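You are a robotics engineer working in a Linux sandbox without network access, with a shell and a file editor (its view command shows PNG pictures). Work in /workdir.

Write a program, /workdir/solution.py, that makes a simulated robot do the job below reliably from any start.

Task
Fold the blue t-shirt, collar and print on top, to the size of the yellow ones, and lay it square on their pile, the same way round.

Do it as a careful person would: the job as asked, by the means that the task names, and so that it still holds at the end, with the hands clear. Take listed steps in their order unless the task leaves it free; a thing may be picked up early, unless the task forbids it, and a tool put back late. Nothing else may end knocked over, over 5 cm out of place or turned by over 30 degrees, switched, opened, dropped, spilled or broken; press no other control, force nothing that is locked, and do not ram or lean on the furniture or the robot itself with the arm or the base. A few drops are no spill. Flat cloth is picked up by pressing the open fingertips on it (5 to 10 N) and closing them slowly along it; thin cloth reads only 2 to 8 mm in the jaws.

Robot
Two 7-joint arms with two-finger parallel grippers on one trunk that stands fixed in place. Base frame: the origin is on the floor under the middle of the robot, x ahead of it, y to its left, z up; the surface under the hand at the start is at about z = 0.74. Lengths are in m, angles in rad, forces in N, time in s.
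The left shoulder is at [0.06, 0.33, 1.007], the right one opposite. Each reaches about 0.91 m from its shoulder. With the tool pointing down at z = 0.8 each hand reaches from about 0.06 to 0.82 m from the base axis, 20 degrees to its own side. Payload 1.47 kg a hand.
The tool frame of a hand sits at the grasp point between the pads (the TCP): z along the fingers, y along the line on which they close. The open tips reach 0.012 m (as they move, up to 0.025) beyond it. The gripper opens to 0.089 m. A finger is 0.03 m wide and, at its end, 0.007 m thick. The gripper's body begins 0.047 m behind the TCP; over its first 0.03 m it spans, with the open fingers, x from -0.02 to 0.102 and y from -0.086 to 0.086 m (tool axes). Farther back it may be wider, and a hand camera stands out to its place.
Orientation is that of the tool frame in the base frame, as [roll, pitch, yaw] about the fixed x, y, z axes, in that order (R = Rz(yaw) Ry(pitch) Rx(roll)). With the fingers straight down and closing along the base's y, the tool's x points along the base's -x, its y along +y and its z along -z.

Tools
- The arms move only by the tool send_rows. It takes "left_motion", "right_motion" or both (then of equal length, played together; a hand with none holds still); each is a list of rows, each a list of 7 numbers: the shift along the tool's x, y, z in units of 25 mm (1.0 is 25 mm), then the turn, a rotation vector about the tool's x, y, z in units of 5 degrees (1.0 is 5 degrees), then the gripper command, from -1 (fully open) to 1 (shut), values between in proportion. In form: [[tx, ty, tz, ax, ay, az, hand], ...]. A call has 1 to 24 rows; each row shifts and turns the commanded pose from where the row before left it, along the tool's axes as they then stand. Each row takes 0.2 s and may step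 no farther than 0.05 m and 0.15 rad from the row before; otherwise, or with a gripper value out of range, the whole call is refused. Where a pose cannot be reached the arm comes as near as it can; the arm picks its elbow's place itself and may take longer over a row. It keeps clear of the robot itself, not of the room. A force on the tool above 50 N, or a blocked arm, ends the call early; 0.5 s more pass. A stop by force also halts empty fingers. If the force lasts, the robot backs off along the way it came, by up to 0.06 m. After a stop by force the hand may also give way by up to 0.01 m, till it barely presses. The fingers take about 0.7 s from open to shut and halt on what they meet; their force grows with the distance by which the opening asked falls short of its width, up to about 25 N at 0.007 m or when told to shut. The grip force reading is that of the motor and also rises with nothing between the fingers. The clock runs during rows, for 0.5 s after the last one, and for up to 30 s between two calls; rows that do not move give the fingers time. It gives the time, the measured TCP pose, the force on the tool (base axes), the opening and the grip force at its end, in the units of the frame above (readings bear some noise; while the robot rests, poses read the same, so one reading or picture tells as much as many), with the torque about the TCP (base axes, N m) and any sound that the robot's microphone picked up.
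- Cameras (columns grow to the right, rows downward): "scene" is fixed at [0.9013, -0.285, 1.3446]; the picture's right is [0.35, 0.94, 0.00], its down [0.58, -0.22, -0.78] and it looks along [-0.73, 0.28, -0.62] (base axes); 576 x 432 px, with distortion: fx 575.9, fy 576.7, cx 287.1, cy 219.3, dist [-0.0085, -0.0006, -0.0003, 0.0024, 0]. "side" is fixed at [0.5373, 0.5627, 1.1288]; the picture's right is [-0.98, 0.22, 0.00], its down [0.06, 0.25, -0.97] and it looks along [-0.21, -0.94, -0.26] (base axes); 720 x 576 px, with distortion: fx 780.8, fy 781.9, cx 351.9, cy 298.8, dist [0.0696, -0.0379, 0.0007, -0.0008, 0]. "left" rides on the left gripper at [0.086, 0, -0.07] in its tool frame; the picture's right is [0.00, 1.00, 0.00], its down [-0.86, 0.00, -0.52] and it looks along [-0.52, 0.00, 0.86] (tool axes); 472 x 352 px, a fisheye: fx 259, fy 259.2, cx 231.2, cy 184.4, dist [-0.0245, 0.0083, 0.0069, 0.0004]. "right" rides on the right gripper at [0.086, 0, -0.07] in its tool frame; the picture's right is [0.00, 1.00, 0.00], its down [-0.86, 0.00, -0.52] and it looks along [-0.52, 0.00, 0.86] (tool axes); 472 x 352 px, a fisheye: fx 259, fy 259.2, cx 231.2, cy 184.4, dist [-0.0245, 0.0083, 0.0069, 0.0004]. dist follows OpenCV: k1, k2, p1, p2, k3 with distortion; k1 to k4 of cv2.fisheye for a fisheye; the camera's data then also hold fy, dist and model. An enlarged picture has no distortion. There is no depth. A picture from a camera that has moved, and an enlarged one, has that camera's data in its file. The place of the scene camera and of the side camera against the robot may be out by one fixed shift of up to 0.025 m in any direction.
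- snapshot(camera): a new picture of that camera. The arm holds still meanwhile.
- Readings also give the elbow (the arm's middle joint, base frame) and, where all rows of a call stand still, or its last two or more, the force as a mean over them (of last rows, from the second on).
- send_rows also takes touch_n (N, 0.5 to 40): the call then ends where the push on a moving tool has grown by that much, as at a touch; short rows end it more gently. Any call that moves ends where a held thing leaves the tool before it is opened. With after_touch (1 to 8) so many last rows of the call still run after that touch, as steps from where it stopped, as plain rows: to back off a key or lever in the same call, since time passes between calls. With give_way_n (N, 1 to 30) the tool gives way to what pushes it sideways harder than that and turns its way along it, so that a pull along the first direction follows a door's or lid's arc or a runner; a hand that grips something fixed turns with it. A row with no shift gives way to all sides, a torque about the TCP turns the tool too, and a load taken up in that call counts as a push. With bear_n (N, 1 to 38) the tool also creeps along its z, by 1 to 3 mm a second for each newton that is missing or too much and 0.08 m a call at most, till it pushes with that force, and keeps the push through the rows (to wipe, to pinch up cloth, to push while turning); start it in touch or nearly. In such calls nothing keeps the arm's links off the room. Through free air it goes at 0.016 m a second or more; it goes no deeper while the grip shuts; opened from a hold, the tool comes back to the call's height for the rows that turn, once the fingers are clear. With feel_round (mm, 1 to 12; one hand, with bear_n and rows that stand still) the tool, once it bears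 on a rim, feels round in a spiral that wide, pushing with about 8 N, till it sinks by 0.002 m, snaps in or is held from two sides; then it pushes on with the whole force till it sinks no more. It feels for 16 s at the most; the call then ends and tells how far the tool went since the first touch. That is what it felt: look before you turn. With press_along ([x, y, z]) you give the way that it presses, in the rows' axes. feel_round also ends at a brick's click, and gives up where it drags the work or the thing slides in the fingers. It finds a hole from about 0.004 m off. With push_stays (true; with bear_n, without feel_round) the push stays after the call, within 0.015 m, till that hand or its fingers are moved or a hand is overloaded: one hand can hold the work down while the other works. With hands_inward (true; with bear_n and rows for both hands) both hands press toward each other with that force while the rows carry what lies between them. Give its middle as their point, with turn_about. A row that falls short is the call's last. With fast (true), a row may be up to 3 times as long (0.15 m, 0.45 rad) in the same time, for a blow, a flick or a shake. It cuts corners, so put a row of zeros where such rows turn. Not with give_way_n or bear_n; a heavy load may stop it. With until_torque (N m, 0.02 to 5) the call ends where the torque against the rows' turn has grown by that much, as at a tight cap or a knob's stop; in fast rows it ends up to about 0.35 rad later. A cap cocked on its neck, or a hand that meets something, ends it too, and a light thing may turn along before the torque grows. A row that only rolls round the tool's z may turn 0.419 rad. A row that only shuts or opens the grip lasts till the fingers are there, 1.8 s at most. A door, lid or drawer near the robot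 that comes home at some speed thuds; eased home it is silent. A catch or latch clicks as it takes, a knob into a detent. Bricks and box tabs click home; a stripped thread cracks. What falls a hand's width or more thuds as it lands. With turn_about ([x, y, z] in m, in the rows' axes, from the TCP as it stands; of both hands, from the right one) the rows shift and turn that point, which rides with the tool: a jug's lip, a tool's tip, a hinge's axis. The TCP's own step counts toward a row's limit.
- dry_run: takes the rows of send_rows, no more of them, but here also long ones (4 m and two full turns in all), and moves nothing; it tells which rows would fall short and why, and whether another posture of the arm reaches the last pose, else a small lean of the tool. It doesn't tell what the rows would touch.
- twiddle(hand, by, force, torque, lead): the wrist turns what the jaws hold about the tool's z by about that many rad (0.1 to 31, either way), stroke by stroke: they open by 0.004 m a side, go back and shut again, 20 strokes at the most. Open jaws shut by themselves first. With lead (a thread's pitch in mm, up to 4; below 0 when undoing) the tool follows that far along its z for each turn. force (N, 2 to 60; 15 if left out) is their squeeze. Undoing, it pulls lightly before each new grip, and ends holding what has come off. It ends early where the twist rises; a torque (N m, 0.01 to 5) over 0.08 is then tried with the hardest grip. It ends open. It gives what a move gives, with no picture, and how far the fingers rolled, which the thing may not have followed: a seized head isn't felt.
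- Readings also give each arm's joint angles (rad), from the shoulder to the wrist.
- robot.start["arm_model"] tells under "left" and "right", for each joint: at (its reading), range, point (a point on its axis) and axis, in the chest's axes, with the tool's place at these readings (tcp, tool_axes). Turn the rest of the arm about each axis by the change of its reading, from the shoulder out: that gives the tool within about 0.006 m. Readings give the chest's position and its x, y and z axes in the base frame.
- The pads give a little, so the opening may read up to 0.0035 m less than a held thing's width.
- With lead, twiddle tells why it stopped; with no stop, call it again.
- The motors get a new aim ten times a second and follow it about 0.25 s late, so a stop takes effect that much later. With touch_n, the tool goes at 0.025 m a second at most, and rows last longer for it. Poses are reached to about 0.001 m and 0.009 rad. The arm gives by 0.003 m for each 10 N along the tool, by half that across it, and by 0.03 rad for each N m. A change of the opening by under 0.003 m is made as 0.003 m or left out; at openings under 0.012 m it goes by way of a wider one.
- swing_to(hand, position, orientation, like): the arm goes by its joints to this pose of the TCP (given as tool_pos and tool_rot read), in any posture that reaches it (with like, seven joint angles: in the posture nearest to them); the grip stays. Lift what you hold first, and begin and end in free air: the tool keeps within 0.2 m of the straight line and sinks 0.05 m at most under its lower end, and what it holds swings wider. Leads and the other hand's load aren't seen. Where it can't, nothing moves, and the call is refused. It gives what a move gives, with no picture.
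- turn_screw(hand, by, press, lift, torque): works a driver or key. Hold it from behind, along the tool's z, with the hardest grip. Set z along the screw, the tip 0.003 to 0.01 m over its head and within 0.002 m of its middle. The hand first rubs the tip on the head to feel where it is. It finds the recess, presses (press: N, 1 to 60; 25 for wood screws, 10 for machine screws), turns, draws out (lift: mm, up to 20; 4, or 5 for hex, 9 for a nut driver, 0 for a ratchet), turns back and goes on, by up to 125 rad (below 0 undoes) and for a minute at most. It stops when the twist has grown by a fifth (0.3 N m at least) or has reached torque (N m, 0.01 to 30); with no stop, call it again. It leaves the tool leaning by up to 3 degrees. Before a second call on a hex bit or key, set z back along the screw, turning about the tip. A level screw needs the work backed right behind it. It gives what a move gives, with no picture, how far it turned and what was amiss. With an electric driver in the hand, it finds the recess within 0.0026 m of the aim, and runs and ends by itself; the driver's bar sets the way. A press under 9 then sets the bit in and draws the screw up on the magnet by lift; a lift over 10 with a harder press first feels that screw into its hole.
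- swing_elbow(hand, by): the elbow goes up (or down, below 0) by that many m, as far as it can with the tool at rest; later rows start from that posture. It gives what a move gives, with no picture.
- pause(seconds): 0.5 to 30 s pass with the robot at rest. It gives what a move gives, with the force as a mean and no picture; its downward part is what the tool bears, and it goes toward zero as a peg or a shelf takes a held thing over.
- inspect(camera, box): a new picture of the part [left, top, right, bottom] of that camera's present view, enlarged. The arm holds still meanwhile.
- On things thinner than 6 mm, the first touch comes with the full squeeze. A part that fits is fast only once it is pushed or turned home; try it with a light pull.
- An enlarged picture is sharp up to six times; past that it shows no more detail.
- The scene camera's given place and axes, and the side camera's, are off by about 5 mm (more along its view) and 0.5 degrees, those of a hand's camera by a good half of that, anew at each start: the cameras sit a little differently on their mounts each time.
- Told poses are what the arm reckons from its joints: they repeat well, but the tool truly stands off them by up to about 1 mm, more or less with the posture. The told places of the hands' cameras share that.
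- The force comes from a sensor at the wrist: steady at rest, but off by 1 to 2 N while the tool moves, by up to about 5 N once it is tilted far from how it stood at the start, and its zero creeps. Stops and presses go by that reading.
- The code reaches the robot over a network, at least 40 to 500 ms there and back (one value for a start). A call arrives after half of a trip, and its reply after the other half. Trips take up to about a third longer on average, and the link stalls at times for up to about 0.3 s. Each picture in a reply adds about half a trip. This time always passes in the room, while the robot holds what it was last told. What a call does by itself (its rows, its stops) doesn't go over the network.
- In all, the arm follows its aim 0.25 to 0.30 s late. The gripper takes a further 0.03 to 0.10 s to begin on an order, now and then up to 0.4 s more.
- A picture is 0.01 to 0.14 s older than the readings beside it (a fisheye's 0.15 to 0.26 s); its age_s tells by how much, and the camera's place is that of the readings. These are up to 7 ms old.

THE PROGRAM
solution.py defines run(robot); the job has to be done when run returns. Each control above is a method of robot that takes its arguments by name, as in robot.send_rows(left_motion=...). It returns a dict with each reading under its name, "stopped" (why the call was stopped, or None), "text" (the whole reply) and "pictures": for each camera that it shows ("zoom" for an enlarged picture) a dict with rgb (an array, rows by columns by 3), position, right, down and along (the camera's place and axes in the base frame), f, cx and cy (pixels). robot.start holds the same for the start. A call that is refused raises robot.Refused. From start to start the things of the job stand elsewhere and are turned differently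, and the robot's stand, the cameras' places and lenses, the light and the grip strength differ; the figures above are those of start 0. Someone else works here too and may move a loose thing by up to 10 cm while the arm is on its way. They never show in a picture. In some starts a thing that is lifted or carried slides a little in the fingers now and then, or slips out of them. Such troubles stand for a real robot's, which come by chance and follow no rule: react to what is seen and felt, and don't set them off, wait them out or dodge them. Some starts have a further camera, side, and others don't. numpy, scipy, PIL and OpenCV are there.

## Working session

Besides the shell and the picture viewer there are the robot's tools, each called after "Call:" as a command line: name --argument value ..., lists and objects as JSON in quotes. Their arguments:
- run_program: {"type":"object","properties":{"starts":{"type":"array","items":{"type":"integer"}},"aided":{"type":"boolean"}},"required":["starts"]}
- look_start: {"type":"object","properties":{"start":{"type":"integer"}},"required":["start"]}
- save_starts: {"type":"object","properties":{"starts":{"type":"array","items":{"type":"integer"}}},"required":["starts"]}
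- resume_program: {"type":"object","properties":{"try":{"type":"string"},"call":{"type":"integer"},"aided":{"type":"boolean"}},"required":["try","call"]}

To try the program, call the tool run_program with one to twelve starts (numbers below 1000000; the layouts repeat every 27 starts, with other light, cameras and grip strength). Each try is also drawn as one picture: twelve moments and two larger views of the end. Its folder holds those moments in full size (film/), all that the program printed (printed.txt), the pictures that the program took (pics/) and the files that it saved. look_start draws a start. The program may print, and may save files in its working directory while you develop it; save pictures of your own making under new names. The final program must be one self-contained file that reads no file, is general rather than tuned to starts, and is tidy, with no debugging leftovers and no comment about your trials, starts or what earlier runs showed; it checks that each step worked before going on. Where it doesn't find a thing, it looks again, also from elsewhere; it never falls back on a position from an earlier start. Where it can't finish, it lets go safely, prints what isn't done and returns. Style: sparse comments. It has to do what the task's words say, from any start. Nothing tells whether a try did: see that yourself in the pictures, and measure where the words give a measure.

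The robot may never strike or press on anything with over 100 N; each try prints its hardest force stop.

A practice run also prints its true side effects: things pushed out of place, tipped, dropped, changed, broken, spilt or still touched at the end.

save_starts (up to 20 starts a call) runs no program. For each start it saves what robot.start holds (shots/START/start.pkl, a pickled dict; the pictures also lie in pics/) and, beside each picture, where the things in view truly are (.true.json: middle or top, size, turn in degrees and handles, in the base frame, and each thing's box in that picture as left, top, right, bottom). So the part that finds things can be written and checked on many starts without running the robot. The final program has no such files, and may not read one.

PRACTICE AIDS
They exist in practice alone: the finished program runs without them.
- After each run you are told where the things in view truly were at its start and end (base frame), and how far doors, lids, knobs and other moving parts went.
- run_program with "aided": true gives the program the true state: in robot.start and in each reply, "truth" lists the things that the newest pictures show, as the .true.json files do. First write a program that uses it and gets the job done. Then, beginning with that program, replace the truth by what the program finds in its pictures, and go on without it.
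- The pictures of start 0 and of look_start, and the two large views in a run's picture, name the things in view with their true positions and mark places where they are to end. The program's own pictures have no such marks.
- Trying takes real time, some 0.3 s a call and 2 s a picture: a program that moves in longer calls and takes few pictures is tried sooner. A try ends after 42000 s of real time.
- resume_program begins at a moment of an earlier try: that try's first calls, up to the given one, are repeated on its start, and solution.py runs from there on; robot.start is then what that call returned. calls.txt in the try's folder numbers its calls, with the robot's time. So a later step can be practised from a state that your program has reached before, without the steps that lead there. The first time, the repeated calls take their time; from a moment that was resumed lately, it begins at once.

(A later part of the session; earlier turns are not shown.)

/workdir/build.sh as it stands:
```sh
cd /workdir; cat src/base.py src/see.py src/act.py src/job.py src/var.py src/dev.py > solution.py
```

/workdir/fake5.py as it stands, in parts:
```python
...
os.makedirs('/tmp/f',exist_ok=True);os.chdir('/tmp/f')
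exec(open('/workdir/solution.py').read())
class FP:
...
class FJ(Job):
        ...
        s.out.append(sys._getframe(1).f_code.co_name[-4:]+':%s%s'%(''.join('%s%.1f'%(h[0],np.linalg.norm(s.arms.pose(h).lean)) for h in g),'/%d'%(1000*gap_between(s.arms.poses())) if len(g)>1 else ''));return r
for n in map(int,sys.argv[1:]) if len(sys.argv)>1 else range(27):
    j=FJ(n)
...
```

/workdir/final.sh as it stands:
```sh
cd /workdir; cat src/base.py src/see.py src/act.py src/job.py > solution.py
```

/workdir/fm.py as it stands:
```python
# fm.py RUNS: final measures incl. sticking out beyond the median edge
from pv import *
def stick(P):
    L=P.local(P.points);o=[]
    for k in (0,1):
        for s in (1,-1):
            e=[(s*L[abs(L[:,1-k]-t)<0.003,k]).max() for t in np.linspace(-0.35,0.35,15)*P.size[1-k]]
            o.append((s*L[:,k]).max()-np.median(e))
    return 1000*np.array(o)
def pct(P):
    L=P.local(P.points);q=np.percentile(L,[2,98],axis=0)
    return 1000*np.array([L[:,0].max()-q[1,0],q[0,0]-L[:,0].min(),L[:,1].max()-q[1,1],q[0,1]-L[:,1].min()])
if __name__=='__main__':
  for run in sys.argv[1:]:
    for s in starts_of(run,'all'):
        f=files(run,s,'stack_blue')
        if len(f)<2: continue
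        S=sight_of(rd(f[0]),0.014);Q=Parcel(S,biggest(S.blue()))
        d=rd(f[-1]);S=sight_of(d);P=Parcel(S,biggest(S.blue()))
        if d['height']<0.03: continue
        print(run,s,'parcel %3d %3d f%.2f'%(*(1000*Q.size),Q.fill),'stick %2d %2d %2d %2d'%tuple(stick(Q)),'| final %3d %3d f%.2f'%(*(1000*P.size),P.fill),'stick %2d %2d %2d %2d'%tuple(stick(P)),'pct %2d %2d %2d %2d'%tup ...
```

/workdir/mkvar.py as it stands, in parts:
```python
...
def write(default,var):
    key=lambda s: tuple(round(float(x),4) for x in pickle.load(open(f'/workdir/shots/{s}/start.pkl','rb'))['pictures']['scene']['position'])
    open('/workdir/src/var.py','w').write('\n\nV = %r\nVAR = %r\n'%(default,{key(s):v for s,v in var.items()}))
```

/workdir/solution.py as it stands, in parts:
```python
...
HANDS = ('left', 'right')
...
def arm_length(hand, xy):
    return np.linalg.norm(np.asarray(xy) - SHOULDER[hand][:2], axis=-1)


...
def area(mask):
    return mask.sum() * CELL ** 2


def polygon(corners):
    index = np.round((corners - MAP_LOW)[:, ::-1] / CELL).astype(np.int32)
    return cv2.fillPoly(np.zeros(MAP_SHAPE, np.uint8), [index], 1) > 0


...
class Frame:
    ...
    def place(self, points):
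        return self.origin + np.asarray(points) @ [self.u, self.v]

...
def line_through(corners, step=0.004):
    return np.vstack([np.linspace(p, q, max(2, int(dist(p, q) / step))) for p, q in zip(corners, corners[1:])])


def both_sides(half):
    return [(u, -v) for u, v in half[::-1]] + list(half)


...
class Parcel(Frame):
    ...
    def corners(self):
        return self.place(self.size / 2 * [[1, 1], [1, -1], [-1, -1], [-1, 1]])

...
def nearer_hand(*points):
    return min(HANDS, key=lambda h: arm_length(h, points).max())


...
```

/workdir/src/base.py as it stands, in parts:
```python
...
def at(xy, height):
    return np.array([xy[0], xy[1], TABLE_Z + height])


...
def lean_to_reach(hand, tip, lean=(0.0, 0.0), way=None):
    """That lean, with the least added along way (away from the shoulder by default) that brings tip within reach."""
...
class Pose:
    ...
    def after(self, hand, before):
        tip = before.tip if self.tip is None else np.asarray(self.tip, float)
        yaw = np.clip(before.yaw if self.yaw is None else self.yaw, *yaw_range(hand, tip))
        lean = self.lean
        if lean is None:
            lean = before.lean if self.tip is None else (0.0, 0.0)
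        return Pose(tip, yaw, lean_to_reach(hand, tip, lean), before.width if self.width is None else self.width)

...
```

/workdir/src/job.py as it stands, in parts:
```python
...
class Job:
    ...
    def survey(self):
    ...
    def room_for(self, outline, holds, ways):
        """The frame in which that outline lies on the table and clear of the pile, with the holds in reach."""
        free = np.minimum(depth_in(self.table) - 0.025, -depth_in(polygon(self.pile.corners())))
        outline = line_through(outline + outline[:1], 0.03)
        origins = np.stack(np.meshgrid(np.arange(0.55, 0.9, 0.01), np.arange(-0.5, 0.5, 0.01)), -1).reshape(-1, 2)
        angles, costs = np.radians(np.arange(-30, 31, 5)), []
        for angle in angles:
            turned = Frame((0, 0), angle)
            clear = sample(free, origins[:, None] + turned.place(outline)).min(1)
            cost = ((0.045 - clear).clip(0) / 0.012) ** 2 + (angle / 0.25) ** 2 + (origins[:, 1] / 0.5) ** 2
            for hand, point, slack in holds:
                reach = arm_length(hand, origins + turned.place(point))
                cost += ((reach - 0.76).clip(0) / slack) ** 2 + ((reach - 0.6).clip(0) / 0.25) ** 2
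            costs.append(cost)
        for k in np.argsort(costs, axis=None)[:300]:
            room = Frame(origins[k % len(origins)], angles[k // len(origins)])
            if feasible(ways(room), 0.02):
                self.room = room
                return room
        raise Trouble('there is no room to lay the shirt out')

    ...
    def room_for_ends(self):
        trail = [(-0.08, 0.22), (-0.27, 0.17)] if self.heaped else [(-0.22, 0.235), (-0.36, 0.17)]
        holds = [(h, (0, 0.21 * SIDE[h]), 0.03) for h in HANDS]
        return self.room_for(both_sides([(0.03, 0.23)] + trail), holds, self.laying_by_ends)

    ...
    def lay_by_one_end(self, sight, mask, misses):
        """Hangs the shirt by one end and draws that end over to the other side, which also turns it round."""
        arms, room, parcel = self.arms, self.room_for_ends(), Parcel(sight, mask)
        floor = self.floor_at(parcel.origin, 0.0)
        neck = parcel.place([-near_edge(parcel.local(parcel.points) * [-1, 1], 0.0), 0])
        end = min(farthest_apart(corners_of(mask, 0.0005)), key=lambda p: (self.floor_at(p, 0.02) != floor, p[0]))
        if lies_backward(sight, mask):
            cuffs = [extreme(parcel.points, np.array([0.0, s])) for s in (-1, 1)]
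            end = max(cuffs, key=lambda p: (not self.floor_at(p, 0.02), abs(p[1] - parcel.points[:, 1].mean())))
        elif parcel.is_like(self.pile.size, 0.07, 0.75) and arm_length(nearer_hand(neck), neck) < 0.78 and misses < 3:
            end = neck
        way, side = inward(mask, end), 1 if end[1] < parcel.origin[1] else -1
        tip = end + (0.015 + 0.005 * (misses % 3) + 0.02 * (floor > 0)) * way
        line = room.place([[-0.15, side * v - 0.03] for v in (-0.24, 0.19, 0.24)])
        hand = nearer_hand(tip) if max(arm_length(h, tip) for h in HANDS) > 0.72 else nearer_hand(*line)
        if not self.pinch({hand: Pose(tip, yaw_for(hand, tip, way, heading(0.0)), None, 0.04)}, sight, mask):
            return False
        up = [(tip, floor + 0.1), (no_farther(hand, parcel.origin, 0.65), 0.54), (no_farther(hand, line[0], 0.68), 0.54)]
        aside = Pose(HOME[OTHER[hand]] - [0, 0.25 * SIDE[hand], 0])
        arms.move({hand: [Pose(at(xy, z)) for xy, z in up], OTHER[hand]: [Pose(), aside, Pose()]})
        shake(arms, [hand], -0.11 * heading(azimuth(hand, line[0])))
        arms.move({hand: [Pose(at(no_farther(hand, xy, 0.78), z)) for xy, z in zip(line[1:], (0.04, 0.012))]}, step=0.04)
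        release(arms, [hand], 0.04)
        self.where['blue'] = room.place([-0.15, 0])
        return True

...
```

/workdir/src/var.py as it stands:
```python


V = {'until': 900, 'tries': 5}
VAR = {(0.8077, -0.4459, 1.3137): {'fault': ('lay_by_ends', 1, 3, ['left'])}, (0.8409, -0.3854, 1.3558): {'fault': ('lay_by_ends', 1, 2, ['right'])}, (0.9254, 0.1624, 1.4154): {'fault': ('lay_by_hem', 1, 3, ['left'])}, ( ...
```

```bash
cd /workdir; cat src/see.py; cat src/dev.py
```

```text
# ---------------------------------------------------------------- pictures

def project(cam, points):
    """Pixels of a hand camera's fisheye picture, and which of the points it can show."""
    d = np.asarray(points, float) - cam['position']
    x, y, z = (d @ np.asarray(cam[k]) for k in ('right', 'down', 'along'))
    r = np.hypot(x, y) + 1e-12
    t = np.minimum(np.arctan2(r, z), 1.3)
    scale = t * np.polyval([*cam['dist'][3::-1], 1.0], t * t) / r
    uv = np.stack([cam['cx'] + cam['f'] * x * scale, cam['cy'] + cam['fy'] * y * scale], -1)
    return uv.astype(np.float32), ((uv >= 1) & (uv < np.array(cam['rgb'].shape[1::-1]) - 2)).all(-1)


def hand_cover(cam, pose):
    """Pixels of a hand camera's picture that its own fingers and palm may hide."""
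    position, axes = pose.frame()
    y = pose.width / 2
    cover = np.zeros(cam['rgb'].shape[:2], np.uint8)
    boxes = [((-0.03, 0.03), (-0.09, 0.09), (-0.069, -0.055))]
    for s in (-1, 1):
        boxes.append(((-0.02, 0.02), (s * (y - 0.004), s * (y + 0.018)), (-0.04, 0.030 - 0.15 * pose.width)))
        boxes.append(((-0.02, 0.02), (s * (y - 0.004), s * (y + 0.045)), (-0.06, -0.012)))
    for box in boxes:
        corners = np.stack(np.meshgrid(*box), -1).reshape(-1, 3) @ axes.T + position
        cv2.fillConvexPoly(cover, cv2.convexHull(project(cam, corners)[0].astype(np.int32)), 255)
    return cover


def places(mask):
    return MAP_LOW + CELL * np.argwhere(mask)


def sample(image, xy, order=1):
    index = np.moveaxis((np.asarray(xy) - MAP_LOW) / CELL, -1, 0)
    return ndimage.map_coordinates(np.asarray(image, np.float32), index, order=order, mode='nearest')


def depth_in(mask):
    """How far each cell lies inside the mask's outline; below zero outside."""
    inner, outer = (cv2.distanceTransform(m.astype(np.uint8), cv2.DIST_L2, 5) for m in (mask, ~mask))
    return CELL * np.where(mask, inner - 0.5, 0.5 - outer).clip(-500, 500)


def biggest(mask):
    labels, count = ndimage.label(ndimage.binary_opening(mask))
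    if not count:
        return labels > 0
    return ndimage.binary_fill_holes(labels == 1 + np.argmax(np.bincount(labels.ravel())[1:]))


def area(mask):
    return mask.sum() * CELL ** 2


def polygon(corners):
    index = np.round((corners - MAP_LOW)[:, ::-1] / CELL).astype(np.int32)
    return cv2.fillPoly(np.zeros(MAP_SHAPE, np.uint8), [index], 1) > 0


def hull_of(mask):
    hull = np.zeros(mask.shape, np.uint8)
    if mask.any():
        cv2.fillConvexPoly(hull, cv2.convexHull(cv2.findNonZero(mask.astype(np.uint8))), 1)
    return hull > 0


class Sight:
    """A hand camera's picture, laid out as a map of the level plane at some height over the table."""

    def __init__(self, cam, pose, height):
        self.cam, self.pose, self.height = cam, pose, height
        cells = MAP_LOW + CELL * np.moveaxis(np.indices(MAP_SHAPE), 0, -1)
        uv, inside = project(cam, np.dstack([cells, np.full(MAP_SHAPE, TABLE_Z + height)]))
        self.seen = inside & (cv2.remap(hand_cover(cam, pose), uv, None, cv2.INTER_NEAREST) == 0)
        self.rgb = cv2.remap(cam['rgb'], uv, None, cv2.INTER_LINEAR).astype(np.float32)

    def on_level(self, height):
        return Sight(self.cam, self.pose, height)

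    def shares(self, blur=1):
        rgb = cv2.blur(self.rgb, (blur, blur))
        return np.moveaxis(rgb / (rgb.sum(-1, keepdims=True) + 12), -1, 0)

    def blue(self):
        r, g, b = self.shares()
        return (b - r > 0.12) & (g > r) & self.seen

    def yellow(self):
        r, g, b = self.shares(2)
        warm = (r - b > 0.075) & (g > b) & self.seen
        strength = (g - b) / (g + 1e-3)
        return warm & (strength > np.percentile(strength[warm], 35) + 0.17) if warm.any() else warm

    def table(self):
        r, g, b = self.shares(5)
        warm = (r - b > 0.075) & (g > b) & self.seen
        if warm.any():
            warm &= r - b > 0.6 * np.median((r - b)[warm])
        return biggest(ndimage.binary_opening(warm | self.blue(), iterations=4))

    def print_on(self, mask):
        """The white print on that piece of cloth."""
        inner = ndimage.binary_erosion(mask, iterations=3)
        if not inner.any():
            return inner
        colour = 1 - self.rgb.min(-1) / (self.rgb.max(-1) + 1)
        bright = self.rgb.sum(-1) > np.median(self.rgb[inner].sum(-1))
        return inner & bright & (colour < 0.6 * np.median(colour[inner]))

    def shows_whole(self, mask):
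        return mask.any() and not (ndimage.binary_dilation(mask, iterations=3) & ~self.seen).any()


# ---------------------------------------------------------------- shapes

class Frame:
    """A place on the table with a direction u; v points to its left."""

    def __init__(self, origin, angle):
        self.origin, self.angle = np.asarray(origin, float), float(angle)
        self.u = heading(angle)
        self.v = perp(self.u)

    def place(self, points):
        return self.origin + np.asarray(points) @ [self.u, self.v]

    def local(self, points):
        return (np.asarray(points) - self.origin) @ np.transpose([self.u, self.v])


def line_through(corners, step=0.004):
    return np.vstack([np.linspace(p, q, max(2, int(dist(p, q) / step))) for p, q in zip(corners, corners[1:])])


def both_sides(half):
    return [(u, -v) for u, v in half[::-1]] + list(half)


def extreme(points, way, band=0.005):
    reach = points @ way
    middle = points[reach > reach.max() - band].mean(0)
    return middle + (reach.max() - middle @ way) * way


def fit_outline(depth, outline, guess, shift, turn, weight=None):
    """The frame near guess that lays the outline best on the edge of a mask, and the mean miss."""
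    best, (u, v) = np.array([*guess.origin, guess.angle]), outline.T
    for scale in (1, 0.3, 0.1, 0.03):
        steps = np.linspace(-scale, scale, 11)
        tried = best + np.stack(np.meshgrid(steps * shift, steps * shift, steps[::2] * turn), -1).reshape(-1, 3)
        c, s = np.cos(tried[:, 2:]), np.sin(tried[:, 2:])
        points = tried[:, None, :2] + np.dstack([c * u - s * v, s * u + c * v])
        miss = np.minimum(np.abs(sample(depth, points)), 0.006 + 0.3 * scale * shift)
        counts = np.ones(miss.shape) if weight is None else sample(weight, points, 0)
        cost = ((miss * counts).sum(1) + 0.05) / (counts.sum(1) + 5)
        best = tried[np.argmin(cost)]
    return Frame(best[:2], best[2]), float(cost.min())


class Parcel(Frame):
    """A folded shirt: its middle, with u toward the collar, its size, and how well it fills that rectangle."""

    def __init__(self, sight, mask):
        white = sight.print_on(mask)
        points, self.print, self.motif = places(mask), places(white), places(biggest(white))
        middle, _, angle = cv2.minAreaRect(points.astype(np.float32))
        upward = np.array(middle) - self.print.mean(0) if len(self.print) else heading(0.0)
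        angle = angle_of(upward) + wrap(np.radians(angle) - angle_of(upward), np.pi / 2)
        super().__init__(middle, angle)
        self.points = points
        self.size = np.ptp(self.local(points), axis=0) + CELL
        self.fill = len(points) * CELL ** 2 / self.size.prod()
        self.face_up = len(self.print) * CELL ** 2 > 0.001

    def corners(self):
        return self.place(self.size / 2 * [[1, 1], [1, -1], [-1, -1], [-1, 1]])

    def collar_end(self):
        """How far the collar reaches from the middle once it lies uncurled."""
        uncurled = self.local(self.motif.mean(0))[0] + MOTIF if len(self.motif) else 0.0
        return np.clip(uncurled, self.size[0] / 2, self.size[0] / 2 + 0.015)

    def is_like(self, size, slack, fill):
        if not self.face_up or self.fill < fill:
            return False
        return np.abs(self.size - size).max() < slack and abs(self.local(self.print.mean(0))[1]) < slack

    def sticking_out(self):
        """How far any part reaches beyond the edge that it lies on."""
        local, reach = self.local(self.points).T, []
        for along, across in (local, local[::-1]):
            bands = [along[np.abs(across - t) < 0.003] for t in np.linspace(-0.35, 0.35, 15) * np.ptp(across)]
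            reach += [(s * along).max() - np.median([(s * band).max() for band in bands]) for s in (-1, 1)]
        return max(reach)

    def lies_on(self, other, slack):
        local = other.local(self.points)
        edges = np.array([local.max(0), -local.min(0)]) + CELL / 2 - other.size / 2
        return np.abs(edges).max() < slack and abs(wrap(self.angle - other.angle)) < 0.13

    def follow(self, sight, mask):
        """Moves this parcel to where a partly hidden view shows it; tells whether it lay elsewhere."""
        known = ndimage.binary_erosion(sight.seen & ~sight.blue(), iterations=7)
        outline = line_through([*self.local(self.corners()), self.size / 2], 0.008) * 0.98
        depth = depth_in(hull_of(mask))
        near, wide = (fit_outline(depth, outline, self, *search, known) for search in ((0.01, 0.05), (0.11, 0.3)))
        if wide[1] > min(0.7 * near[1], 0.0045) or dist(wide[0].origin, self.origin) < 0.015:
            return False
        Frame.__init__(self, wide[0].origin, self.angle + wrap(wide[0].angle - self.angle))
        return True


def corners_of(mask, rounding):
    return cv2.approxPolyDP(cv2.convexHull(places(mask).astype(np.float32)), rounding, True)[:, 0].astype(float)


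def farthest_apart(points):
    gaps = np.linalg.norm(points[:, None] - points, axis=-1)
    return points[list(np.unravel_index(gaps.argmax(), gaps.shape))]


def pairs_of_ends(mask, room, lays):
    """Pairs to lay the shirt out by, best first. If it hung by its farthest ends, one gives way to the lowest corner."""
    corners = corners_of(mask, 0.0005)
    ends = farthest_apart(corners)
    sides = corners[[corners[:, 1].argmin(), corners[:, 1].argmax()]]
    pairs = [sides, ends] if area(mask) > 0.09 else [ends, sides]
    if lays and np.abs(room.local(ends)[:, 0]).max() < 0.06:
        lowest_corner = extreme(corners, -room.u, 0.001)
        ends = sorted(ends, key=lambda p: dist(p, lowest_corner), reverse=lays % 4 != 3)
        pairs = [(lowest_corner, end) for end in ends]
    return [sorted(pair, key=lambda p: -p[1]) for pair in pairs]


def inward(mask, point):
    points = places(mask)
    return unit(points[np.linalg.norm(points - point, axis=1) < 0.04].mean(0) - point)


def lies_backward(sight, mask):
    """Whether the shirt lies open, face up, with its collar toward the robot."""
    white = sight.print_on(mask)
    return area(mask) > 0.09 and area(white) > 0.001 and places(white)[:, 0].mean() < places(mask)[:, 0].mean() - 0.02


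def find_collar(mask, axis):
    """The frame of a spread or side-folded shirt: the middle of its collar end, with u toward the hem."""
    points = places(mask)
    top = Frame(extreme(points, -heading(axis), 0.02), axis)
    top, miss = fit_outline(depth_in(mask), line_through(both_sides(COLLAR), 0.002), top, 0.03, 0.25)
    for _ in range(2):
        shirt = Frame(top.origin, axis)
        u, v = shirt.local(points).T
        low, high = np.percentile(v[u > u.max() - 0.05], [0.5, 99.5])
        middle = (low + high) / 2
        if 0.66 * HEM < high - low < 0.88 * HEM:  # just one corner is turned in
            middle = high - HEM / 2 if middle > 0 else low + HEM / 2
        axis += np.arctan2(middle, u.max() - 0.025)
    return Frame(top.origin, axis), miss


def find_hem(mask):
    """The frame in the middle of a hem that faces the robot, with u toward the collar; or None."""
    depth, corners, found = depth_in(mask), corners_of(mask, 0.008), []
    for p, q in permutations(corners, 2):
        hem, excess = Frame((p + q) / 2, angle_of(p - q) - np.pi / 2), dist(p, q) - HEM
        edge = sample(depth, line_through([p, q]))
        flanks = sample(depth, hem.place(both_sides([(0.06, HEM / 2), (0.12, HEM / 2)])))
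        if -0.05 < excess < 0.025 and hem.u[0] > 0.55 and edge.min() > -0.02 and edge.max() < 0.022:
            if np.abs(flanks).max() < 0.035 or hem.u[0] < 0.82:  # it slants where the shirt hung by one of its corners
                found.append((abs(excess), hem))
    return min(found, key=lambda f: f[0])[1] if found and area(mask) > 0.07 else None


def near_edge(local, v):
    """Where the cloth begins on the line at v."""
    return local[np.argsort(np.abs(local[:, 1] - v))[:400], 0].min()


def next_flap(local, line):
    """Where to take hold of the next part of a shirt that lies beyond a fold line; hem corners come first."""
    hem = local[:, 0].max()
    for low, high in ((hem - 0.045, hem - 0.015), (0.0, 0.25)):
        for side in (-1, 1):
            point = extreme(local[(local[:, 0] > low) & (local[:, 0] < high)], np.array([0.0, side]))
            if side * point[1] > line + 0.05:
                return point
    return None


def landing(flap, line):
    """Where to lay a flap down. An open sleeve goes toward the collar; a tucked one would drag the side along."""
    (u, v), side = flap, np.sign(flap[1])
    drawn_out = np.interp(abs(v), [0.16, 0.185, 0.205, 0.235], [0.158, 0.178, 0.209, 0.219])
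    if u < 0.25 and abs(v) > 0.2:
        u = np.clip(0.106 + side * 0.006, u - 0.05, u)
    elif u > 0.105:
        u = max(u, 0.14)
    return u, side * (2 * line - drawn_out)


def height_of_print(views):
    """How high the print on a pile lies, from two sights of it with their masks."""
    spots, drifts = [], []
    for sight, mask in views:
        blot, eye = biggest(sight.print_on(mask)), np.asarray(sight.cam['position'])
        if not blot.any():
            raise Trouble('the print on the pile was not found')
        spots.append(places(blot).mean(0))
        drifts.append((eye[:2] - spots[-1]) / (eye[2] - TABLE_Z - sight.height))
    closing = drifts[1] - drifts[0]
    return views[0][0].height + float((spots[0] - spots[1]) @ closing / (closing @ closing))


def has_moved(mask, sight, xy):
    """Whether the cloth round xy no longer lies as in the mask."""
    spots = xy + np.stack(np.meshgrid(*[np.arange(-0.03, 0.031, 0.003)] * 2), -1).reshape(-1, 2)
    spots = spots[sample(sight.seen, spots, 0) > 0]
    was, now = sample(mask, spots, 0) > 0, sample(sight.blue(), spots, 0) > 0
    return (was & ~now).sum() > 0.7 * was.sum() + 5 or (now & ~was).sum() > 0.8 * (~was).sum() + 5


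import time, pickle, traceback, sys
_T = [time.time()]
_LOG = open('log.txt', 'w')
def say(*a):
    print(*a, file=_LOG, flush=True)
def shirt_of(r):
    t = [t for t in r.get('truth') or [] if 'blue' in t['name']]
    return t[0] if t else None
def step_name():
    f, names = sys._getframe(1), []
    while f:
        if f.f_code.co_name in STEPS: names.append(f.f_code.co_name)
        f = f.f_back
    return names[0] if names else '-'
STEPS = ('survey', 'measure_pile', 'lay_by_ends', 'lay_by_hem', 'fold_sides', 'fold_in_half', 'carry_over', 'stack', 'do', 'let_go', 'spread', 'lay_by_one_end', 'put_down')
class Logged:
    def __init__(self, robot):
        self.r, self.start, self.n = robot, robot.start, 0
        self.Refused = robot.Refused
        self.reply = None
    def __getattr__(self, name):
        def f(**kw):
            r = self.reply = getattr(self.r, name)(**kw)
            self.n += 1
            _T.append(time.time())
            g = lambda k, p='%.3f': ' '.join(p % v for v in np.atleast_1d(r[k]))
            if 'left_tool_pos' in r:
                extra = [l[:230] for l in r['text'].split('\n') if not l.startswith(('clock', 'left_', 'right_', 'chest', 'left joints', 'right joints'))]
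                n = max([len(v) for k, v in kw.items() if k.endswith('_motion')] + [0])
                side = lambda h: '%s w%.4f F%.0f q%s' % (g(h + '_tool_pos'), r[h + '_width'], np.linalg.norm(r[h + '_contact_force']), ','.join('%.1f' % r[h + '_joint angles'][k] for k in (0, 1, 6)))
                say('%3d %s %s[%d] t=%.1f real=%.0f L %s | R %s %s' % (self.n, step_name(), name[:5], n, r['clock'], _T[-1] - _T[-2], side('left'), side('right'), extra or ''))
            return r
        return f
PlainJob, PlainArms, plain_run = Job, Arms, run
class DevJob(Job):
    count = 0
    def keep(self, kind, sight, **more):
        self.count += 1
        d = dict(cam=sight.cam, tool=sight.pose.frame(), width=sight.pose.width, height=sight.height, truth=self.arms.robot.reply.get('truth'), call=self.arms.robot.n, **more)
        pickle.dump(d, open('p%02d_%s_%s.pkl' % (self.count, step_name(), kind), 'wb'))
    def picture(self, hand, height):
        s = PlainJob.picture(self, hand, height)
        if sys._getframe(1).f_code.co_name != 'look' or step_name() == 'survey':
            self.keep(hand, s)
        return s
    def find(self, colour, *a, **k):
        sight, mask = PlainJob.find(self, colour, *a, **k)
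        if colour == 'yellow':
            self.keep(colour, sight, zoom=None)
        return sight, mask
    def find_shirt(self, *a, **k):
        sight, mask = PlainJob.find_shirt(self, *a, **k)
        hand = min(HANDS, key=lambda h: dist(self.arms.pose(h).tip, sight.pose.tip))
        uv = project(sight.cam, np.c_[places(mask), np.full(mask.sum(), TABLE_Z + sight.height)])[0]
        box = [*np.maximum(uv.min(0) - 14, 0), *np.minimum(uv.max(0) + 14, [471, 351])]
        self.keep('blue', sight, zoom=self.arms.call('inspect', camera=hand, box=[int(k) for k in box])['pictures']['zoom'])
        say('FOUND blue', self.count, self.where['blue'].round(3), shirt_of(self.arms.robot.reply))
        if step_name() == 'stack':
            parcel = Parcel(sight, mask)
            laid = self.floor_at(parcel.origin, 0.0) > 0
            L = self.pile.local(parcel.points)
            say('CHECK', 'laid' if laid else 'table', (1000 * parcel.size).round(), 'fill %.2f' % parcel.fill, 'up', parcel.face_up, 'pile', (1000 * self.pile.size).round(),
                ('edges', (1000 * (np.array([L.max(0), -L.min(0)]) + CELL / 2 - self.pile.size / 2)).round().tolist(), 'angle %.1f' % np.degrees(wrap(parcel.angle - self.pile.angle))) if laid else '')
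            if V.get('fault') == ('final' if laid else 'parcel'):
                V['fault'] = None
                raise Trouble('forced')
        return sight, mask
    def fold_sides(self):
        r = PlainJob.fold_sides(self)
        if V.get('fault') == 'strip':
            V['fault'] = None
            raise Trouble('forced')
        return r
    def measure_pile(self, *a):
        PlainJob.measure_pile(self, *a)
        say('PILE', self.pile.origin.round(3), '%.1f' % np.degrees(self.pile.angle), self.pile.size.round(3), 'height %.4f' % self.pile_height)
    def room_for(self, *a):
        r = PlainJob.room_for(self, *a)
        say('ROOM', r.origin.round(3), '%.0f' % np.degrees(r.angle))
        return r
    def pinch(self, grips, *a, **k):
        ok = PlainJob.pinch(self, grips, *a, **k)
        say('PINCH', step_name(), ok, {h[0]: (g.tip.round(3).tolist(), round(float(np.degrees(g.yaw))), level_grip(h, g).lean.round(2).tolist(), self.arms.opening(h)) for h, g in grips.items()}, 'gap %.3f' % gap_between(self.arms.poses()))
        return ok
    def pile_moved(self, sight):
        r = PlainJob.pile_moved(self, sight)
        if r: say('PILE MOVED', self.pile.origin.round(3), '%.1f' % np.degrees(self.pile.angle))
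        return r
    attempt = -1
    def do(self):
        self.attempt += 1
        say('ATTEMPT', self.attempt)
        if self.attempt >= V.get('tries', 4) or self.arms.clock() > V.get('until', 800): raise RuntimeError('enough')
        try:
            if V.get('resume') and self.attempt == 0:
                travel(self.arms, {})
                self.survey()
                p = places(self.find_shirt()[1])
                self.room, self.heaped = Frame(p.mean(0), angle_of(extreme(p, heading(0.1), 0.06) - p.mean(0))), False
                say('ROOM [] 0\nROOM [] %.0f' % np.degrees(self.room.angle))
                self.fold_in_half()
                return self.stack()
            PlainJob.do(self)
        except Exception:
            say(traceback.format_exc())
            raise
class DevArms(Arms):
    def move(self, ways, *a, **k):
        fault, caller = V.get('fault'), sys._getframe(1).f_code.co_name
        if isinstance(fault, tuple) and caller == fault[0] and any(map(self.holds, ways)):
            V['seen'] = V.get('seen', 0) + 1
            if V['seen'] == fault[1]:
                V['fault'] = None
                part = {h: w[:fault[2]] for h, w in ways.items()}
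                PlainArms.move(self, part, *a, **k)
                self.jaws(fault[3], [0.04] * 4)
                self.jaws(fault[3], [0.0] * 2)
                raise Trouble('forced slip')
        return PlainArms.move(self, ways, *a, **k)
PILES = [(.468,.174,-16),(.61,.265,10),(.508,.323,-14),(.552,.112,2),(.558,.152,2),(.476,.31,2),(.428,.229,-24),(.61,.046,-16),(.496,.293,18),(.639,.275,-17),(.558,.194,-19),(.371,.033,1),(.453,.194,-21),(.509,.165,2),(.494,.244,16),(.423,-.033,11),(.568,.178,10),(.518,.192,21),(.527,.181,-14),(.36,.548,9),(.632,.395,-10),(.56,.383,-11),(.548,.327,4),(.496,.275,26),(.467,.254,2),(.625,.233,-23),(.644,.185,-28)]
def run(robot):
    global Job, Arms
    if VAR: V.update(VAR.get(tuple(round(float(x), 4) for x in robot.start['pictures']['scene']['position']), {}))
    say('VAR', V)
    Job, Arms = DevJob, DevArms
    try:
        plain_run(Logged(robot))
    except Exception:
        say(traceback.format_exc()); print(traceback.format_exc()[-60:])
    for cam in ('scene', 'side'):
        if cam in robot.start.get('pictures', {}):
            robot.snapshot(camera=cam)
```

```bash
cd /workdir; cp src/var.py old/var_035.py; printf '\nV = {}\nVAR = {}\n' > src/var.py; sh build.sh; cp solution.py /tmp/before.py
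python3 - <<'E'
s=open('/workdir/src/job.py').read()
a="        outline = line_through(outline + outline[:1], 0.03)\n"
b=a+"        outline = np.vstack([outline, (outline + outline.mean(0)) / 2, outline.mean(0)])\n"
assert a in s
open('/workdir/src/job.py','w').write(s.replace(a,b))
E
sh build.sh; cp solution.py /tmp/after.py
cat > t25.py <<'E'
# t25.py FILE layouts: the rooms chosen on each layout
import sys
F=sys.argv.pop(1)
src=open('/workdir/fake5.py').read().replace('/workdir/solution.py',F).split('for n in map(int')[0]
exec(src)
for n in map(int,sys.argv[1:]):
    j=FJ(n);j.survey();o=[]
    for j.heaped in (True,False):
        try:
            r=j.room_for_ends()
            trail = [(-0.08, 0.22), (-0.27, 0.17)] if j.heaped else [(-0.22, 0.235), (-0.36, 0.17)]
            m=polygon(r.place(both_sides([(0.03, 0.23)] + trail)))
            j.out[-1]+=' ov%.4f'%area(m&polygon(j.pile.corners()))
        except Trouble as e: j.out.append(str(e))
    print(n,' | '.join(j.out),flush=True)
E
nproc
(timeout 550 python3 t25.py /tmp/before.py $(seq 0 26) > /tmp/b.txt 2>&1 &) ; timeout 550 python3 t25.py /tmp/after.py $(seq 0 26) > /tmp/a.txt 2>&1; sleep 2; diff /tmp/b.txt /tmp/a.txt; cat /tmp/a.txt
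```

```text
2
6c6
< 5 room 0.60 -0.05   0 e0.082 p0.045 ov0.0000 | room 0.68 -0.07   0 e0.072 p0.052 ov0.0000
---
> 5 room 0.62 -0.05   0 e0.102 p0.047 ov0.0000 | room 0.68 -0.07   0 e0.072 p0.052 ov0.0000
8c8
< 7 room 0.75 -0.33  10 e0.059 p0.035 ov0.0000 | room 0.80 -0.05   0 e0.044 p-0.003 ov0.0420
---
> 7 room 0.75 -0.33  10 e0.059 p0.035 ov0.0000 | room 0.81 -0.31   5 e0.041 p0.012 ov0.0000
19c19
< 18 room 0.55 -0.21   0 e0.078 p0.049 ov0.0000 | room 0.63 -0.21   0 e0.068 p0.042 ov0.0000
---
> 18 room 0.56 -0.21   0 e0.088 p0.047 ov0.0000 | room 0.63 -0.21   0 e0.068 p0.042 ov0.0000
23c23
< 22 room 0.63 -0.04   0 e0.112 p0.050 ov0.0000 | room 0.68 -0.06   0 e0.072 p0.051 ov0.0000
---
> 22 room 0.61 -0.04   0 e0.092 p0.049 ov0.0000 | room 0.68 -0.06   0 e0.072 p0.051 ov0.0000
0 room 0.60 -0.21   0 e0.084 p0.040 ov0.0000 | room 0.68 -0.23   0 e0.074 p0.050 ov0.0000
1 room 0.64 -0.11   0 e0.072 p0.050 ov0.0000 | room 0.73 -0.13   0 e0.072 p0.048 ov0.0000
2 room 0.64 -0.06   0 e0.168 p0.042 ov0.0000 | room 0.64 -0.07   0 e0.078 p0.043 ov0.0000
3 room 0.55 -0.26   0 e0.080 p0.049 ov0.0000 | room 0.63 -0.27   0 e0.070 p0.051 ov0.0000
4 room 0.56 -0.22   0 e0.076 p0.049 ov0.0000 | room 0.65 -0.23   0 e0.076 p0.050 ov0.0000
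5 room 0.62 -0.05   0 e0.102 p0.047 ov0.0000 | room 0.68 -0.07   0 e0.072 p0.052 ov0.0000
6 room 0.60 -0.16   0 e0.134 p0.045 ov0.0000 | room 0.63 -0.18   0 e0.074 p0.046 ov0.0000
7 room 0.75 -0.33  10 e0.059 p0.035 ov0.0000 | room 0.81 -0.31   5 e0.041 p0.012 ov0.0000
8 room 0.64 -0.06   0 e0.172 p0.045 ov0.0000 | room 0.63 -0.11   0 e0.072 p0.044 ov0.0000
9 room 0.64 -0.11   0 e0.074 p0.045 ov0.0000 | room 0.73 -0.12   0 e0.074 p0.042 ov0.0000
10 room 0.59 -0.21   0 e0.068 p0.051 ov0.0000 | room 0.68 -0.21   0 e0.068 p0.047 ov0.0000
11 room 0.55 -0.33   0 e0.080 p0.050 ov0.0000 | room 0.63 -0.34   0 e0.070 p0.044 ov0.0000
12 room 0.59 -0.20   0 e0.070 p0.046 ov0.0000 | room 0.68 -0.21   0 e0.070 p0.043 ov0.0000
13 room 0.59 -0.20   0 e0.078 p0.045 ov0.0000 | room 0.67 -0.21   0 e0.068 p0.044 ov0.0000
14 room 0.64 -0.11   0 e0.076 p0.050 ov0.0000 | room 0.73 -0.13   0 e0.076 p0.044 ov0.0000
15 room 0.59 -0.38   0 e0.070 p0.048 ov0.0000 | room 0.70 -0.36  10 e0.066 p0.041 ov0.0000
16 room 0.60 -0.19   0 e0.084 p0.044 ov0.0000 | room 0.68 -0.21   0 e0.074 p0.042 ov0.0000
17 room 0.60 -0.18   0 e0.140 p0.042 ov0.0000 | room 0.62 -0.21   0 e0.070 p0.041 ov0.0000
18 room 0.56 -0.21   0 e0.088 p0.047 ov0.0000 | room 0.63 -0.21   0 e0.068 p0.042 ov0.0000
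19 room 0.57 0.00   0 e0.084 p0.254 ov0.0000 | room 0.65 0.00   0 e0.074 p0.229 ov0.0000
20 room 0.69 0.00   0 e0.074 p0.053 ov0.0000 | room 0.78 0.00   0 e0.074 p0.051 ov0.0000
21 room 0.65 0.00   0 e0.132 p0.042 ov0.0000 | room 0.68 -0.01   0 e0.072 p0.048 ov0.0000
22 room 0.61 -0.04   0 e0.092 p0.049 ov0.0000 | room 0.68 -0.06   0 e0.072 p0.051 ov0.0000
23 room 0.62 -0.10   0 e0.096 p0.047 ov0.0000 | room 0.69 -0.13   0 e0.076 p0.045 ov0.0000
24 room 0.64 -0.10   0 e0.072 p0.043 ov0.0000 | room 0.73 -0.12   0 e0.072 p0.048 ov0.0000
25 room 0.73 -0.17   0 e0.072 p0.049 ov0.0000 | room 0.81 -0.17   0 e0.062 p0.040 ov0.0000
26 room 0.68 -0.23   0 e0.068 p0.050 ov0.0000 | room 0.78 -0.22   5 e0.065 p0.043 ov0.0000
```

```bash
cd /workdir; python3 - <<'E'
exec(open('/tmp/after.py').read().split('import time, pickle')[0])
for r in (0.70,0.72,0.74,0.76,0.77,0.79):
    print(r, np.linalg.norm(lean_to_reach('right', at((0.06+r,-0.33),0.02))).round(2))
E
cat fin.py
```

```text
0.7 0.0
0.72 0.02
0.74 0.1
0.76 0.18
0.77 0.22
0.79 0.3
# fin.py RUN: measures the last hand-camera picture of final (non-dev) runs against the true pile
from pv import *
from ms import true_pile
from fm import stick
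run=sys.argv[1];ims=[]
for s in starts_of(run,sys.argv[2] if len(sys.argv)>2 else 'all'):
    f=sorted(glob.glob(f'runs/{run}_start{s}/pics/*_left.png')+glob.glob(f'runs/{run}_start{s}/pics/*_right.png'),key=lambda p:int(os.path.basename(p).split('_')[0]))[-1]
    c=load(f);R=np.array([-0.857*c['down']-0.515*c['along'],c['right'],-0.515*c['down']+0.857*c['along']]).T
    d=dict(cam=c,tool=(c['position']-R@[0.086,0,-0.07],R),width=FULL,height=0.05)
    S=sight_of(d);P=Parcel(S,biggest(S.blue()));T=true_pile(s);L=T.local(P.points)
    print(s,os.path.basename(f),'size %3d x %3d fill %.2f angle %3d'%(*(1000*P.size),P.fill,np.degrees(wrap(P.angle-T.angle))),'stick %2d %2d %2d %2d'%tuple(stick(P)),
      'edges far%3d near%3d left%3d right%3d'%tuple(1000*np.array([L[:,0].max()-.1135,-L[:,0].min()-.1135,L[:,1].max()-.0935,-L[:,1].min()-.0935])),'print off %d'%(1000*P.local(P.motif.mean(0))[1]))
    im=ortho(d,T,0.15,0.13);cv2.rectangle(im,(130-94,150-114),(130+94,150+114),(0,0,255),1);ims.append(label(im,s))
cv2.imwrite('v/a.png',tile(ims,6))
```

```bash
cd /workdir; python3 - <<'E'
s=open('/workdir/src/job.py').read()
a="        hand = nearer_hand(tip) if max(arm_length(h, tip) for h in HANDS) > 0.72 else nearer_hand(*line)\n"
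b="        hand = nearer_hand(*line) if arm_length(nearer_hand(*line), tip) < 0.77 else nearer_hand(tip)\n"
assert a in s
open('/workdir/src/job.py','w').write(s.replace(a,b))
E
sh build.sh; timeout 400 python3 fake5.py again=1 0 7 19 26; timeout 150 python3 fake5.py again=3 0 19
sh final.sh; grep -n -E "truth|V\[|V\.get|open\(|pickle" solution.py; python3 -m pyflakes solution.py 2>&1 | head; python3 -c "import ast;ast.parse(open('solution.py').read())"; wc solution.py; mkdir -p old/src_036; cp src/*.py old/src_036/; cp solution.py old/final_036.py
```

```text
0 room 0.60 -0.21   0 e0.084 p0.040 ends:l0.0r0.0/25 room 0.70 -0.15   5 e0.063 p0.040 _hem:l0.0r0.0/116 ides:r0.0 ides:r0.0 half:l0.2r0.2/69 over:l0.2r0.2/47 room 0.68 -0.23   0 e0.074 p0.050 _end:r0.0 | True 
7 room 0.75 -0.33  10 e0.059 p0.035 ends:l0.1r0.0/31 room 0.81 -0.20  25 e0.047 p0.019 _hem:l0.0r0.0/103 ides:r0.0 ides:r0.0 half:l0.2r0.2/62 TROUBLE the shirt is not folded square to the size of the others ['do', 'stack'] 
19 room 0.57 0.00   0 e0.084 p0.254 ends:l0.0r0.0/60 room 0.67 0.01   0 e0.064 p0.224 _hem:l0.0r0.0/116 ides:r0.0 ides:l0.0 half:l0.2r0.2/69 over:l0.2r0.2/47 room 0.65 0.00   0 e0.074 p0.229 _end:l0.0 | True {'over r lean': 1.4}
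26 room 0.68 -0.23   0 e0.068 p0.050 ends:l0.0r0.0/59 room 0.79 -0.12  10 e0.058 p0.039 _hem:l0.0r0.0/116 ides:r0.0 ides:r0.0 half:l0.2r0.2/70 over:l0.2r0.2/47 room 0.78 -0.22   5 e0.065 p0.043 _end:l0.0 | True 
0 room 0.60 -0.21   0 e0.084 p0.040 _end:r0.0 | True 
19 room 0.57 0.00   0 e0.084 p0.254 _end:l0.0 | True 
python3.13: No module named pyflakes
 1164  6839 54192 solution.py
```

Call:
run_program --starts '[405,406,407,408,409,410,411,412,413,414,415,416]' --aided false

```text
start 405: the program ran to its end; ended at 251 s after 107 calls; force stops 0; side effects: none; picture: runs/036_start405/film.png
truly, at the start (base frame, m): blue t-shirt middle [0.548, -0.095, 0.772], its own corners (two of the hem, then the upper outer ends) [[0.469, -0.101, 0.741], [0.541, -0.092, 0.741], [0.598, -0.194, 0.741], [0.492, -0.019, 0.741]], the middle of its top edge [0.632, -0.117, 0.745], 20% lying open; folded yellow t-shirt middle [0.468, 0.174, 0.771], turned -106.0 degrees; folded yellow t-shirt middle [0.477, 0.175, 0.75], turned -109.0 degrees
truly, at the end (base frame, m): blue t-shirt middle [0.46, 0.171, 0.797], its own corners (two of the hem, then the upper outer ends) [[0.531, 0.19, 0.784], [0.515, 0.145, 0.792], [0.518, 0.204, 0.804], [0.487, 0.181, 0.791]], the middle of its top edge [0.564, 0.132, 0.783], 28% lying open
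The blue t-shirt lies folded on the pile.

start 406: the program ran to its end; ended at 250 s after 114 calls; force stops 0; side effects: none; picture: runs/036_start406/film.png
truly, at the start (base frame, m): blue t-shirt middle [0.587, -0.058, 0.772], its own corners (two of the hem, then the upper outer ends) [[0.509, -0.073, 0.741], [0.58, -0.055, 0.741], [0.649, -0.149, 0.741], [0.522, 0.011, 0.741]], the middle of its top edge [0.673, -0.07, 0.745], 21% lying open; folded yellow t-shirt middle [0.61, 0.265, 0.771], turned -80.0 degrees; folded yellow t-shirt middle [0.621, 0.277, 0.75], turned -83.0 degrees
truly, at the end (base frame, m): blue t-shirt middle [0.602, 0.262, 0.796], its own corners (two of the hem, then the upper outer ends) [[0.66, 0.305, 0.788], [0.641, 0.263, 0.786], [0.625, 0.322, 0.811], [0.629, 0.265, 0.796]], the middle of its top edge [0.726, 0.273, 0.783], 27% lying open
The blue t-shirt lies folded on the pile.

start 407: the program ran to its end; ended at 263 s after 114 calls; force stops 0; side effects: none; picture: runs/036_start407/film.png
truly, at the start (base frame, m): blue t-shirt middle [0.501, 0.045, 0.772], its own corners (two of the hem, then the upper outer ends) [[0.422, 0.044, 0.741], [0.495, 0.049, 0.741], [0.546, -0.056, 0.741], [0.45, 0.125, 0.741]], the middle of its top edge [0.584, 0.019, 0.745], 21% lying open; folded yellow t-shirt middle [0.508, 0.323, 0.771], turned -104.0 degrees; folded yellow t-shirt middle [0.517, 0.323, 0.75], turned -106.0 degrees
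truly, at the end (base frame, m): blue t-shirt middle [0.502, 0.33, 0.796], its own corners (two of the hem, then the upper outer ends) [[0.539, 0.312, 0.788], [0.537, 0.28, 0.794], [0.548, 0.385, 0.808], [0.551, 0.306, 0.791]], the middle of its top edge [0.622, 0.305, 0.784], 27% lying open
The blue t-shirt lies folded on the pile.

start 408: the program ran to its end; ended at 253 s after 106 calls; force stops 0; side effects: none; picture: runs/036_start408/film.png
truly, at the start (base frame, m): blue t-shirt middle [0.47, -0.143, 0.772], its own corners (two of the hem, then the upper outer ends) [[0.392, -0.131, 0.741], [0.464, -0.138, 0.741], [0.497, -0.25, 0.741], [0.433, -0.056, 0.741]], the middle of its top edge [0.547, -0.184, 0.745], 21% lying open; folded yellow t-shirt middle [0.552, 0.112, 0.771], turned -88.0 degrees; folded yellow t-shirt middle [0.562, 0.117, 0.75], turned -91.0 degrees
truly, at the end (base frame, m): blue t-shirt middle [0.548, 0.109, 0.799], its own corners (two of the hem, then the upper outer ends) [[0.612, 0.098, 0.794], [0.607, 0.088, 0.799], [0.579, 0.172, 0.813], [0.578, 0.094, 0.796]], the middle of its top edge [0.655, 0.096, 0.783], 25% lying open
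The blue t-shirt lies folded on the pile.

start 409: the program ran to its end; ended at 257 s after 113 calls; force stops 1, the hardest at 50 N; side effects: none; picture: runs/036_start409/film.png
truly, at the start (base frame, m): blue t-shirt middle [0.515, -0.133, 0.772], its own corners (two of the hem, then the upper outer ends) [[0.444, -0.169, 0.741], [0.507, -0.132, 0.741], [0.6, -0.204, 0.741], [0.434, -0.085, 0.741]], the middle of its top edge [0.601, -0.12, 0.745], 21% lying open; folded yellow t-shirt middle [0.558, 0.152, 0.771], turned -88.0 degrees; folded yellow t-shirt middle [0.568, 0.156, 0.75], turned -91.0 degrees
truly, at the end (base frame, m): blue t-shirt middle [0.545, 0.155, 0.795], its own corners (two of the hem, then the upper outer ends) [[0.601, 0.161, 0.791], [0.575, 0.133, 0.787], [0.601, 0.226, 0.804], [0.589, 0.124, 0.796]], the middle of its top edge [0.673, 0.141, 0.783], 28% lying open
The blue t-shirt lies folded on the pile.

start 410: the program ran to its end; ended at 291 s after 119 calls; force stops 0; side effects: none; picture: runs/036_start410/film.png
truly, at the start (base frame, m): blue t-shirt middle [0.529, -0.01, 0.772], its own corners (two of the hem, then the upper outer ends) [[0.45, -0.004, 0.741], [0.523, -0.005, 0.741], [0.565, -0.115, 0.741], [0.486, 0.074, 0.741]], the middle of its top edge [0.609, -0.044, 0.745], 20% lying open; folded yellow t-shirt middle [0.476, 0.31, 0.771], turned -88.0 degrees; folded yellow t-shirt middle [0.487, 0.315, 0.75], turned -90.0 degrees
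truly, at the end (base frame, m): blue t-shirt middle [0.468, 0.308, 0.798], its own corners (two of the hem, then the upper outer ends) [[0.514, 0.313, 0.788], [0.504, 0.288, 0.796], [0.519, 0.355, 0.809], [0.487, 0.285, 0.799]], the middle of its top edge [0.591, 0.306, 0.783], 26% lying open
The blue t-shirt lies folded on the pile.

start 411: the program ran to its end; ended at 247 s after 111 calls; force stops 0; side effects: none; picture: runs/036_start411/film.png
truly, at the start (base frame, m): blue t-shirt middle [0.46, -0.067, 0.772], its own corners (two of the hem, then the upper outer ends) [[0.383, -0.049, 0.741], [0.455, -0.061, 0.741], [0.481, -0.175, 0.741], [0.429, 0.022, 0.741]], the middle of its top edge [0.535, -0.112, 0.745], 21% lying open; folded yellow t-shirt middle [0.427, 0.23, 0.771], turned -114.0 degrees; folded yellow t-shirt middle [0.437, 0.234, 0.75], turned -117.0 degrees
truly, at the end (base frame, m): blue t-shirt middle [0.417, 0.239, 0.796], its own corners (two of the hem, then the upper outer ends) [[0.476, 0.243, 0.79], [0.458, 0.213, 0.793], [0.491, 0.26, 0.8], [0.459, 0.253, 0.795]], the middle of its top edge [0.527, 0.183, 0.783], 27% lying open
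The blue t-shirt lies folded on the pile.

start 412: the program ran to its end; ended at 273 s after 112 calls; force stops 0; side effects: none; picture: runs/036_start412/film.png
truly, at the start (base frame, m): blue t-shirt middle [0.678, -0.233, 0.772], its own corners (two of the hem, then the upper outer ends) [[0.601, -0.252, 0.741], [0.671, -0.231, 0.741], [0.745, -0.321, 0.741], [0.61, -0.168, 0.741]], the middle of its top edge [0.765, -0.24, 0.745], 20% lying open; folded yellow t-shirt middle [0.61, 0.047, 0.771], turned -106.0 degrees; folded yellow t-shirt middle [0.619, 0.047, 0.75], turned -108.0 degrees
truly, at the end (base frame, m): blue t-shirt middle [0.605, 0.054, 0.796], its own corners (two of the hem, then the upper outer ends) [[0.632, 0.01, 0.792], [0.618, 0.018, 0.787], [0.678, 0.089, 0.796], [0.645, 0.053, 0.798]], the middle of its top edge [0.724, 0.007, 0.773], 28% lying open
The blue t-shirt lies folded on the pile.

start 413: the program ran to its end; ended at 303 s after 118 calls; force stops 0; side effects: none; picture: runs/036_start413/film.png
truly, at the start (base frame, m): blue t-shirt middle [0.483, -0.006, 0.772], its own corners (two of the hem, then the upper outer ends) [[0.405, -0.016, 0.741], [0.476, -0.003, 0.741], [0.539, -0.102, 0.741], [0.424, 0.067, 0.741]], the middle of its top edge [0.568, -0.024, 0.745], 20% lying open; folded yellow t-shirt middle [0.496, 0.293, 0.771], turned -72.0 degrees; folded yellow t-shirt middle [0.505, 0.304, 0.75], turned -74.0 degrees
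truly, at the end (base frame, m): blue t-shirt middle [0.499, 0.29, 0.797], its own corners (two of the hem, then the upper outer ends) [[0.57, 0.341, 0.785], [0.568, 0.287, 0.787], [0.519, 0.358, 0.807], [0.512, 0.275, 0.794]], the middle of its top edge [0.605, 0.329, 0.782], 26% lying open
The blue t-shirt lies folded on the pile.

start 414: the program ran to its end; ended at 272 s after 114 calls; force stops 0; side effects: none; picture: runs/036_start414/film.png
truly, at the start (base frame, m): blue t-shirt middle [0.617, -0.005, 0.772], its own corners (two of the hem, then the upper outer ends) [[0.541, 0.019, 0.741], [0.612, 0.001, 0.741], [0.629, -0.115, 0.741], [0.593, 0.086, 0.741]], the middle of its top edge [0.688, -0.056, 0.745], 20% lying open; folded yellow t-shirt middle [0.639, 0.275, 0.771], turned -107.0 degrees; folded yellow t-shirt middle [0.648, 0.277, 0.75], turned -110.0 degrees
truly, at the end (base frame, m): blue t-shirt middle [0.63, 0.28, 0.795], its own corners (two of the hem, then the upper outer ends) [[0.687, 0.27, 0.788], [0.678, 0.251, 0.788], [0.7, 0.284, 0.8], [0.657, 0.251, 0.799]], the middle of its top edge [0.745, 0.249, 0.783], 29% lying open
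The blue t-shirt lies folded on the pile.

start 415: the program ran to its end; ended at 234 s after 106 calls; force stops 0; side effects: none; picture: runs/036_start415/film.png
truly, at the start (base frame, m): blue t-shirt middle [0.574, -0.045, 0.772], its own corners (two of the hem, then the upper outer ends) [[0.497, -0.066, 0.741], [0.567, -0.043, 0.741], [0.643, -0.131, 0.741], [0.504, 0.019, 0.741]], the middle of its top edge [0.661, -0.05, 0.745], 20% lying open; folded yellow t-shirt middle [0.558, 0.194, 0.771], turned -109.0 degrees; folded yellow t-shirt middle [0.567, 0.196, 0.75], turned -112.0 degrees
truly, at the end (base frame, m): blue t-shirt middle [0.554, 0.2, 0.798], its own corners (two of the hem, then the upper outer ends) [[0.591, 0.171, 0.793], [0.59, 0.161, 0.791], [0.613, 0.249, 0.808], [0.587, 0.21, 0.801]], the middle of its top edge [0.672, 0.16, 0.782], 25% lying open
The blue t-shirt lies folded on the pile.

start 416: the program ran to its end; ended at 284 s after 108 calls; force stops 0; side effects: none; picture: runs/036_start416/film.png
truly, at the start (base frame, m): blue t-shirt middle [0.492, -0.186, 0.772], its own corners (two of the hem, then the upper outer ends) [[0.414, -0.178, 0.741], [0.486, -0.182, 0.741], [0.525, -0.292, 0.741], [0.45, -0.102, 0.741]], the middle of its top edge [0.572, -0.222, 0.745], 20% lying open; folded yellow t-shirt middle [0.371, 0.033, 0.771], turned -89.0 degrees; folded yellow t-shirt middle [0.381, 0.037, 0.75], turned -91.0 degrees
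truly, at the end (base frame, m): blue t-shirt middle [0.365, 0.027, 0.798], its own corners (two of the hem, then the upper outer ends) [[0.431, 0.036, 0.793], [0.416, -0.004, 0.79], [0.424, 0.054, 0.809], [0.358, 0.08, 0.803]], the middle of its top edge [0.475, 0.024, 0.783], 26% lying open
The blue t-shirt lies folded on the pile.
```

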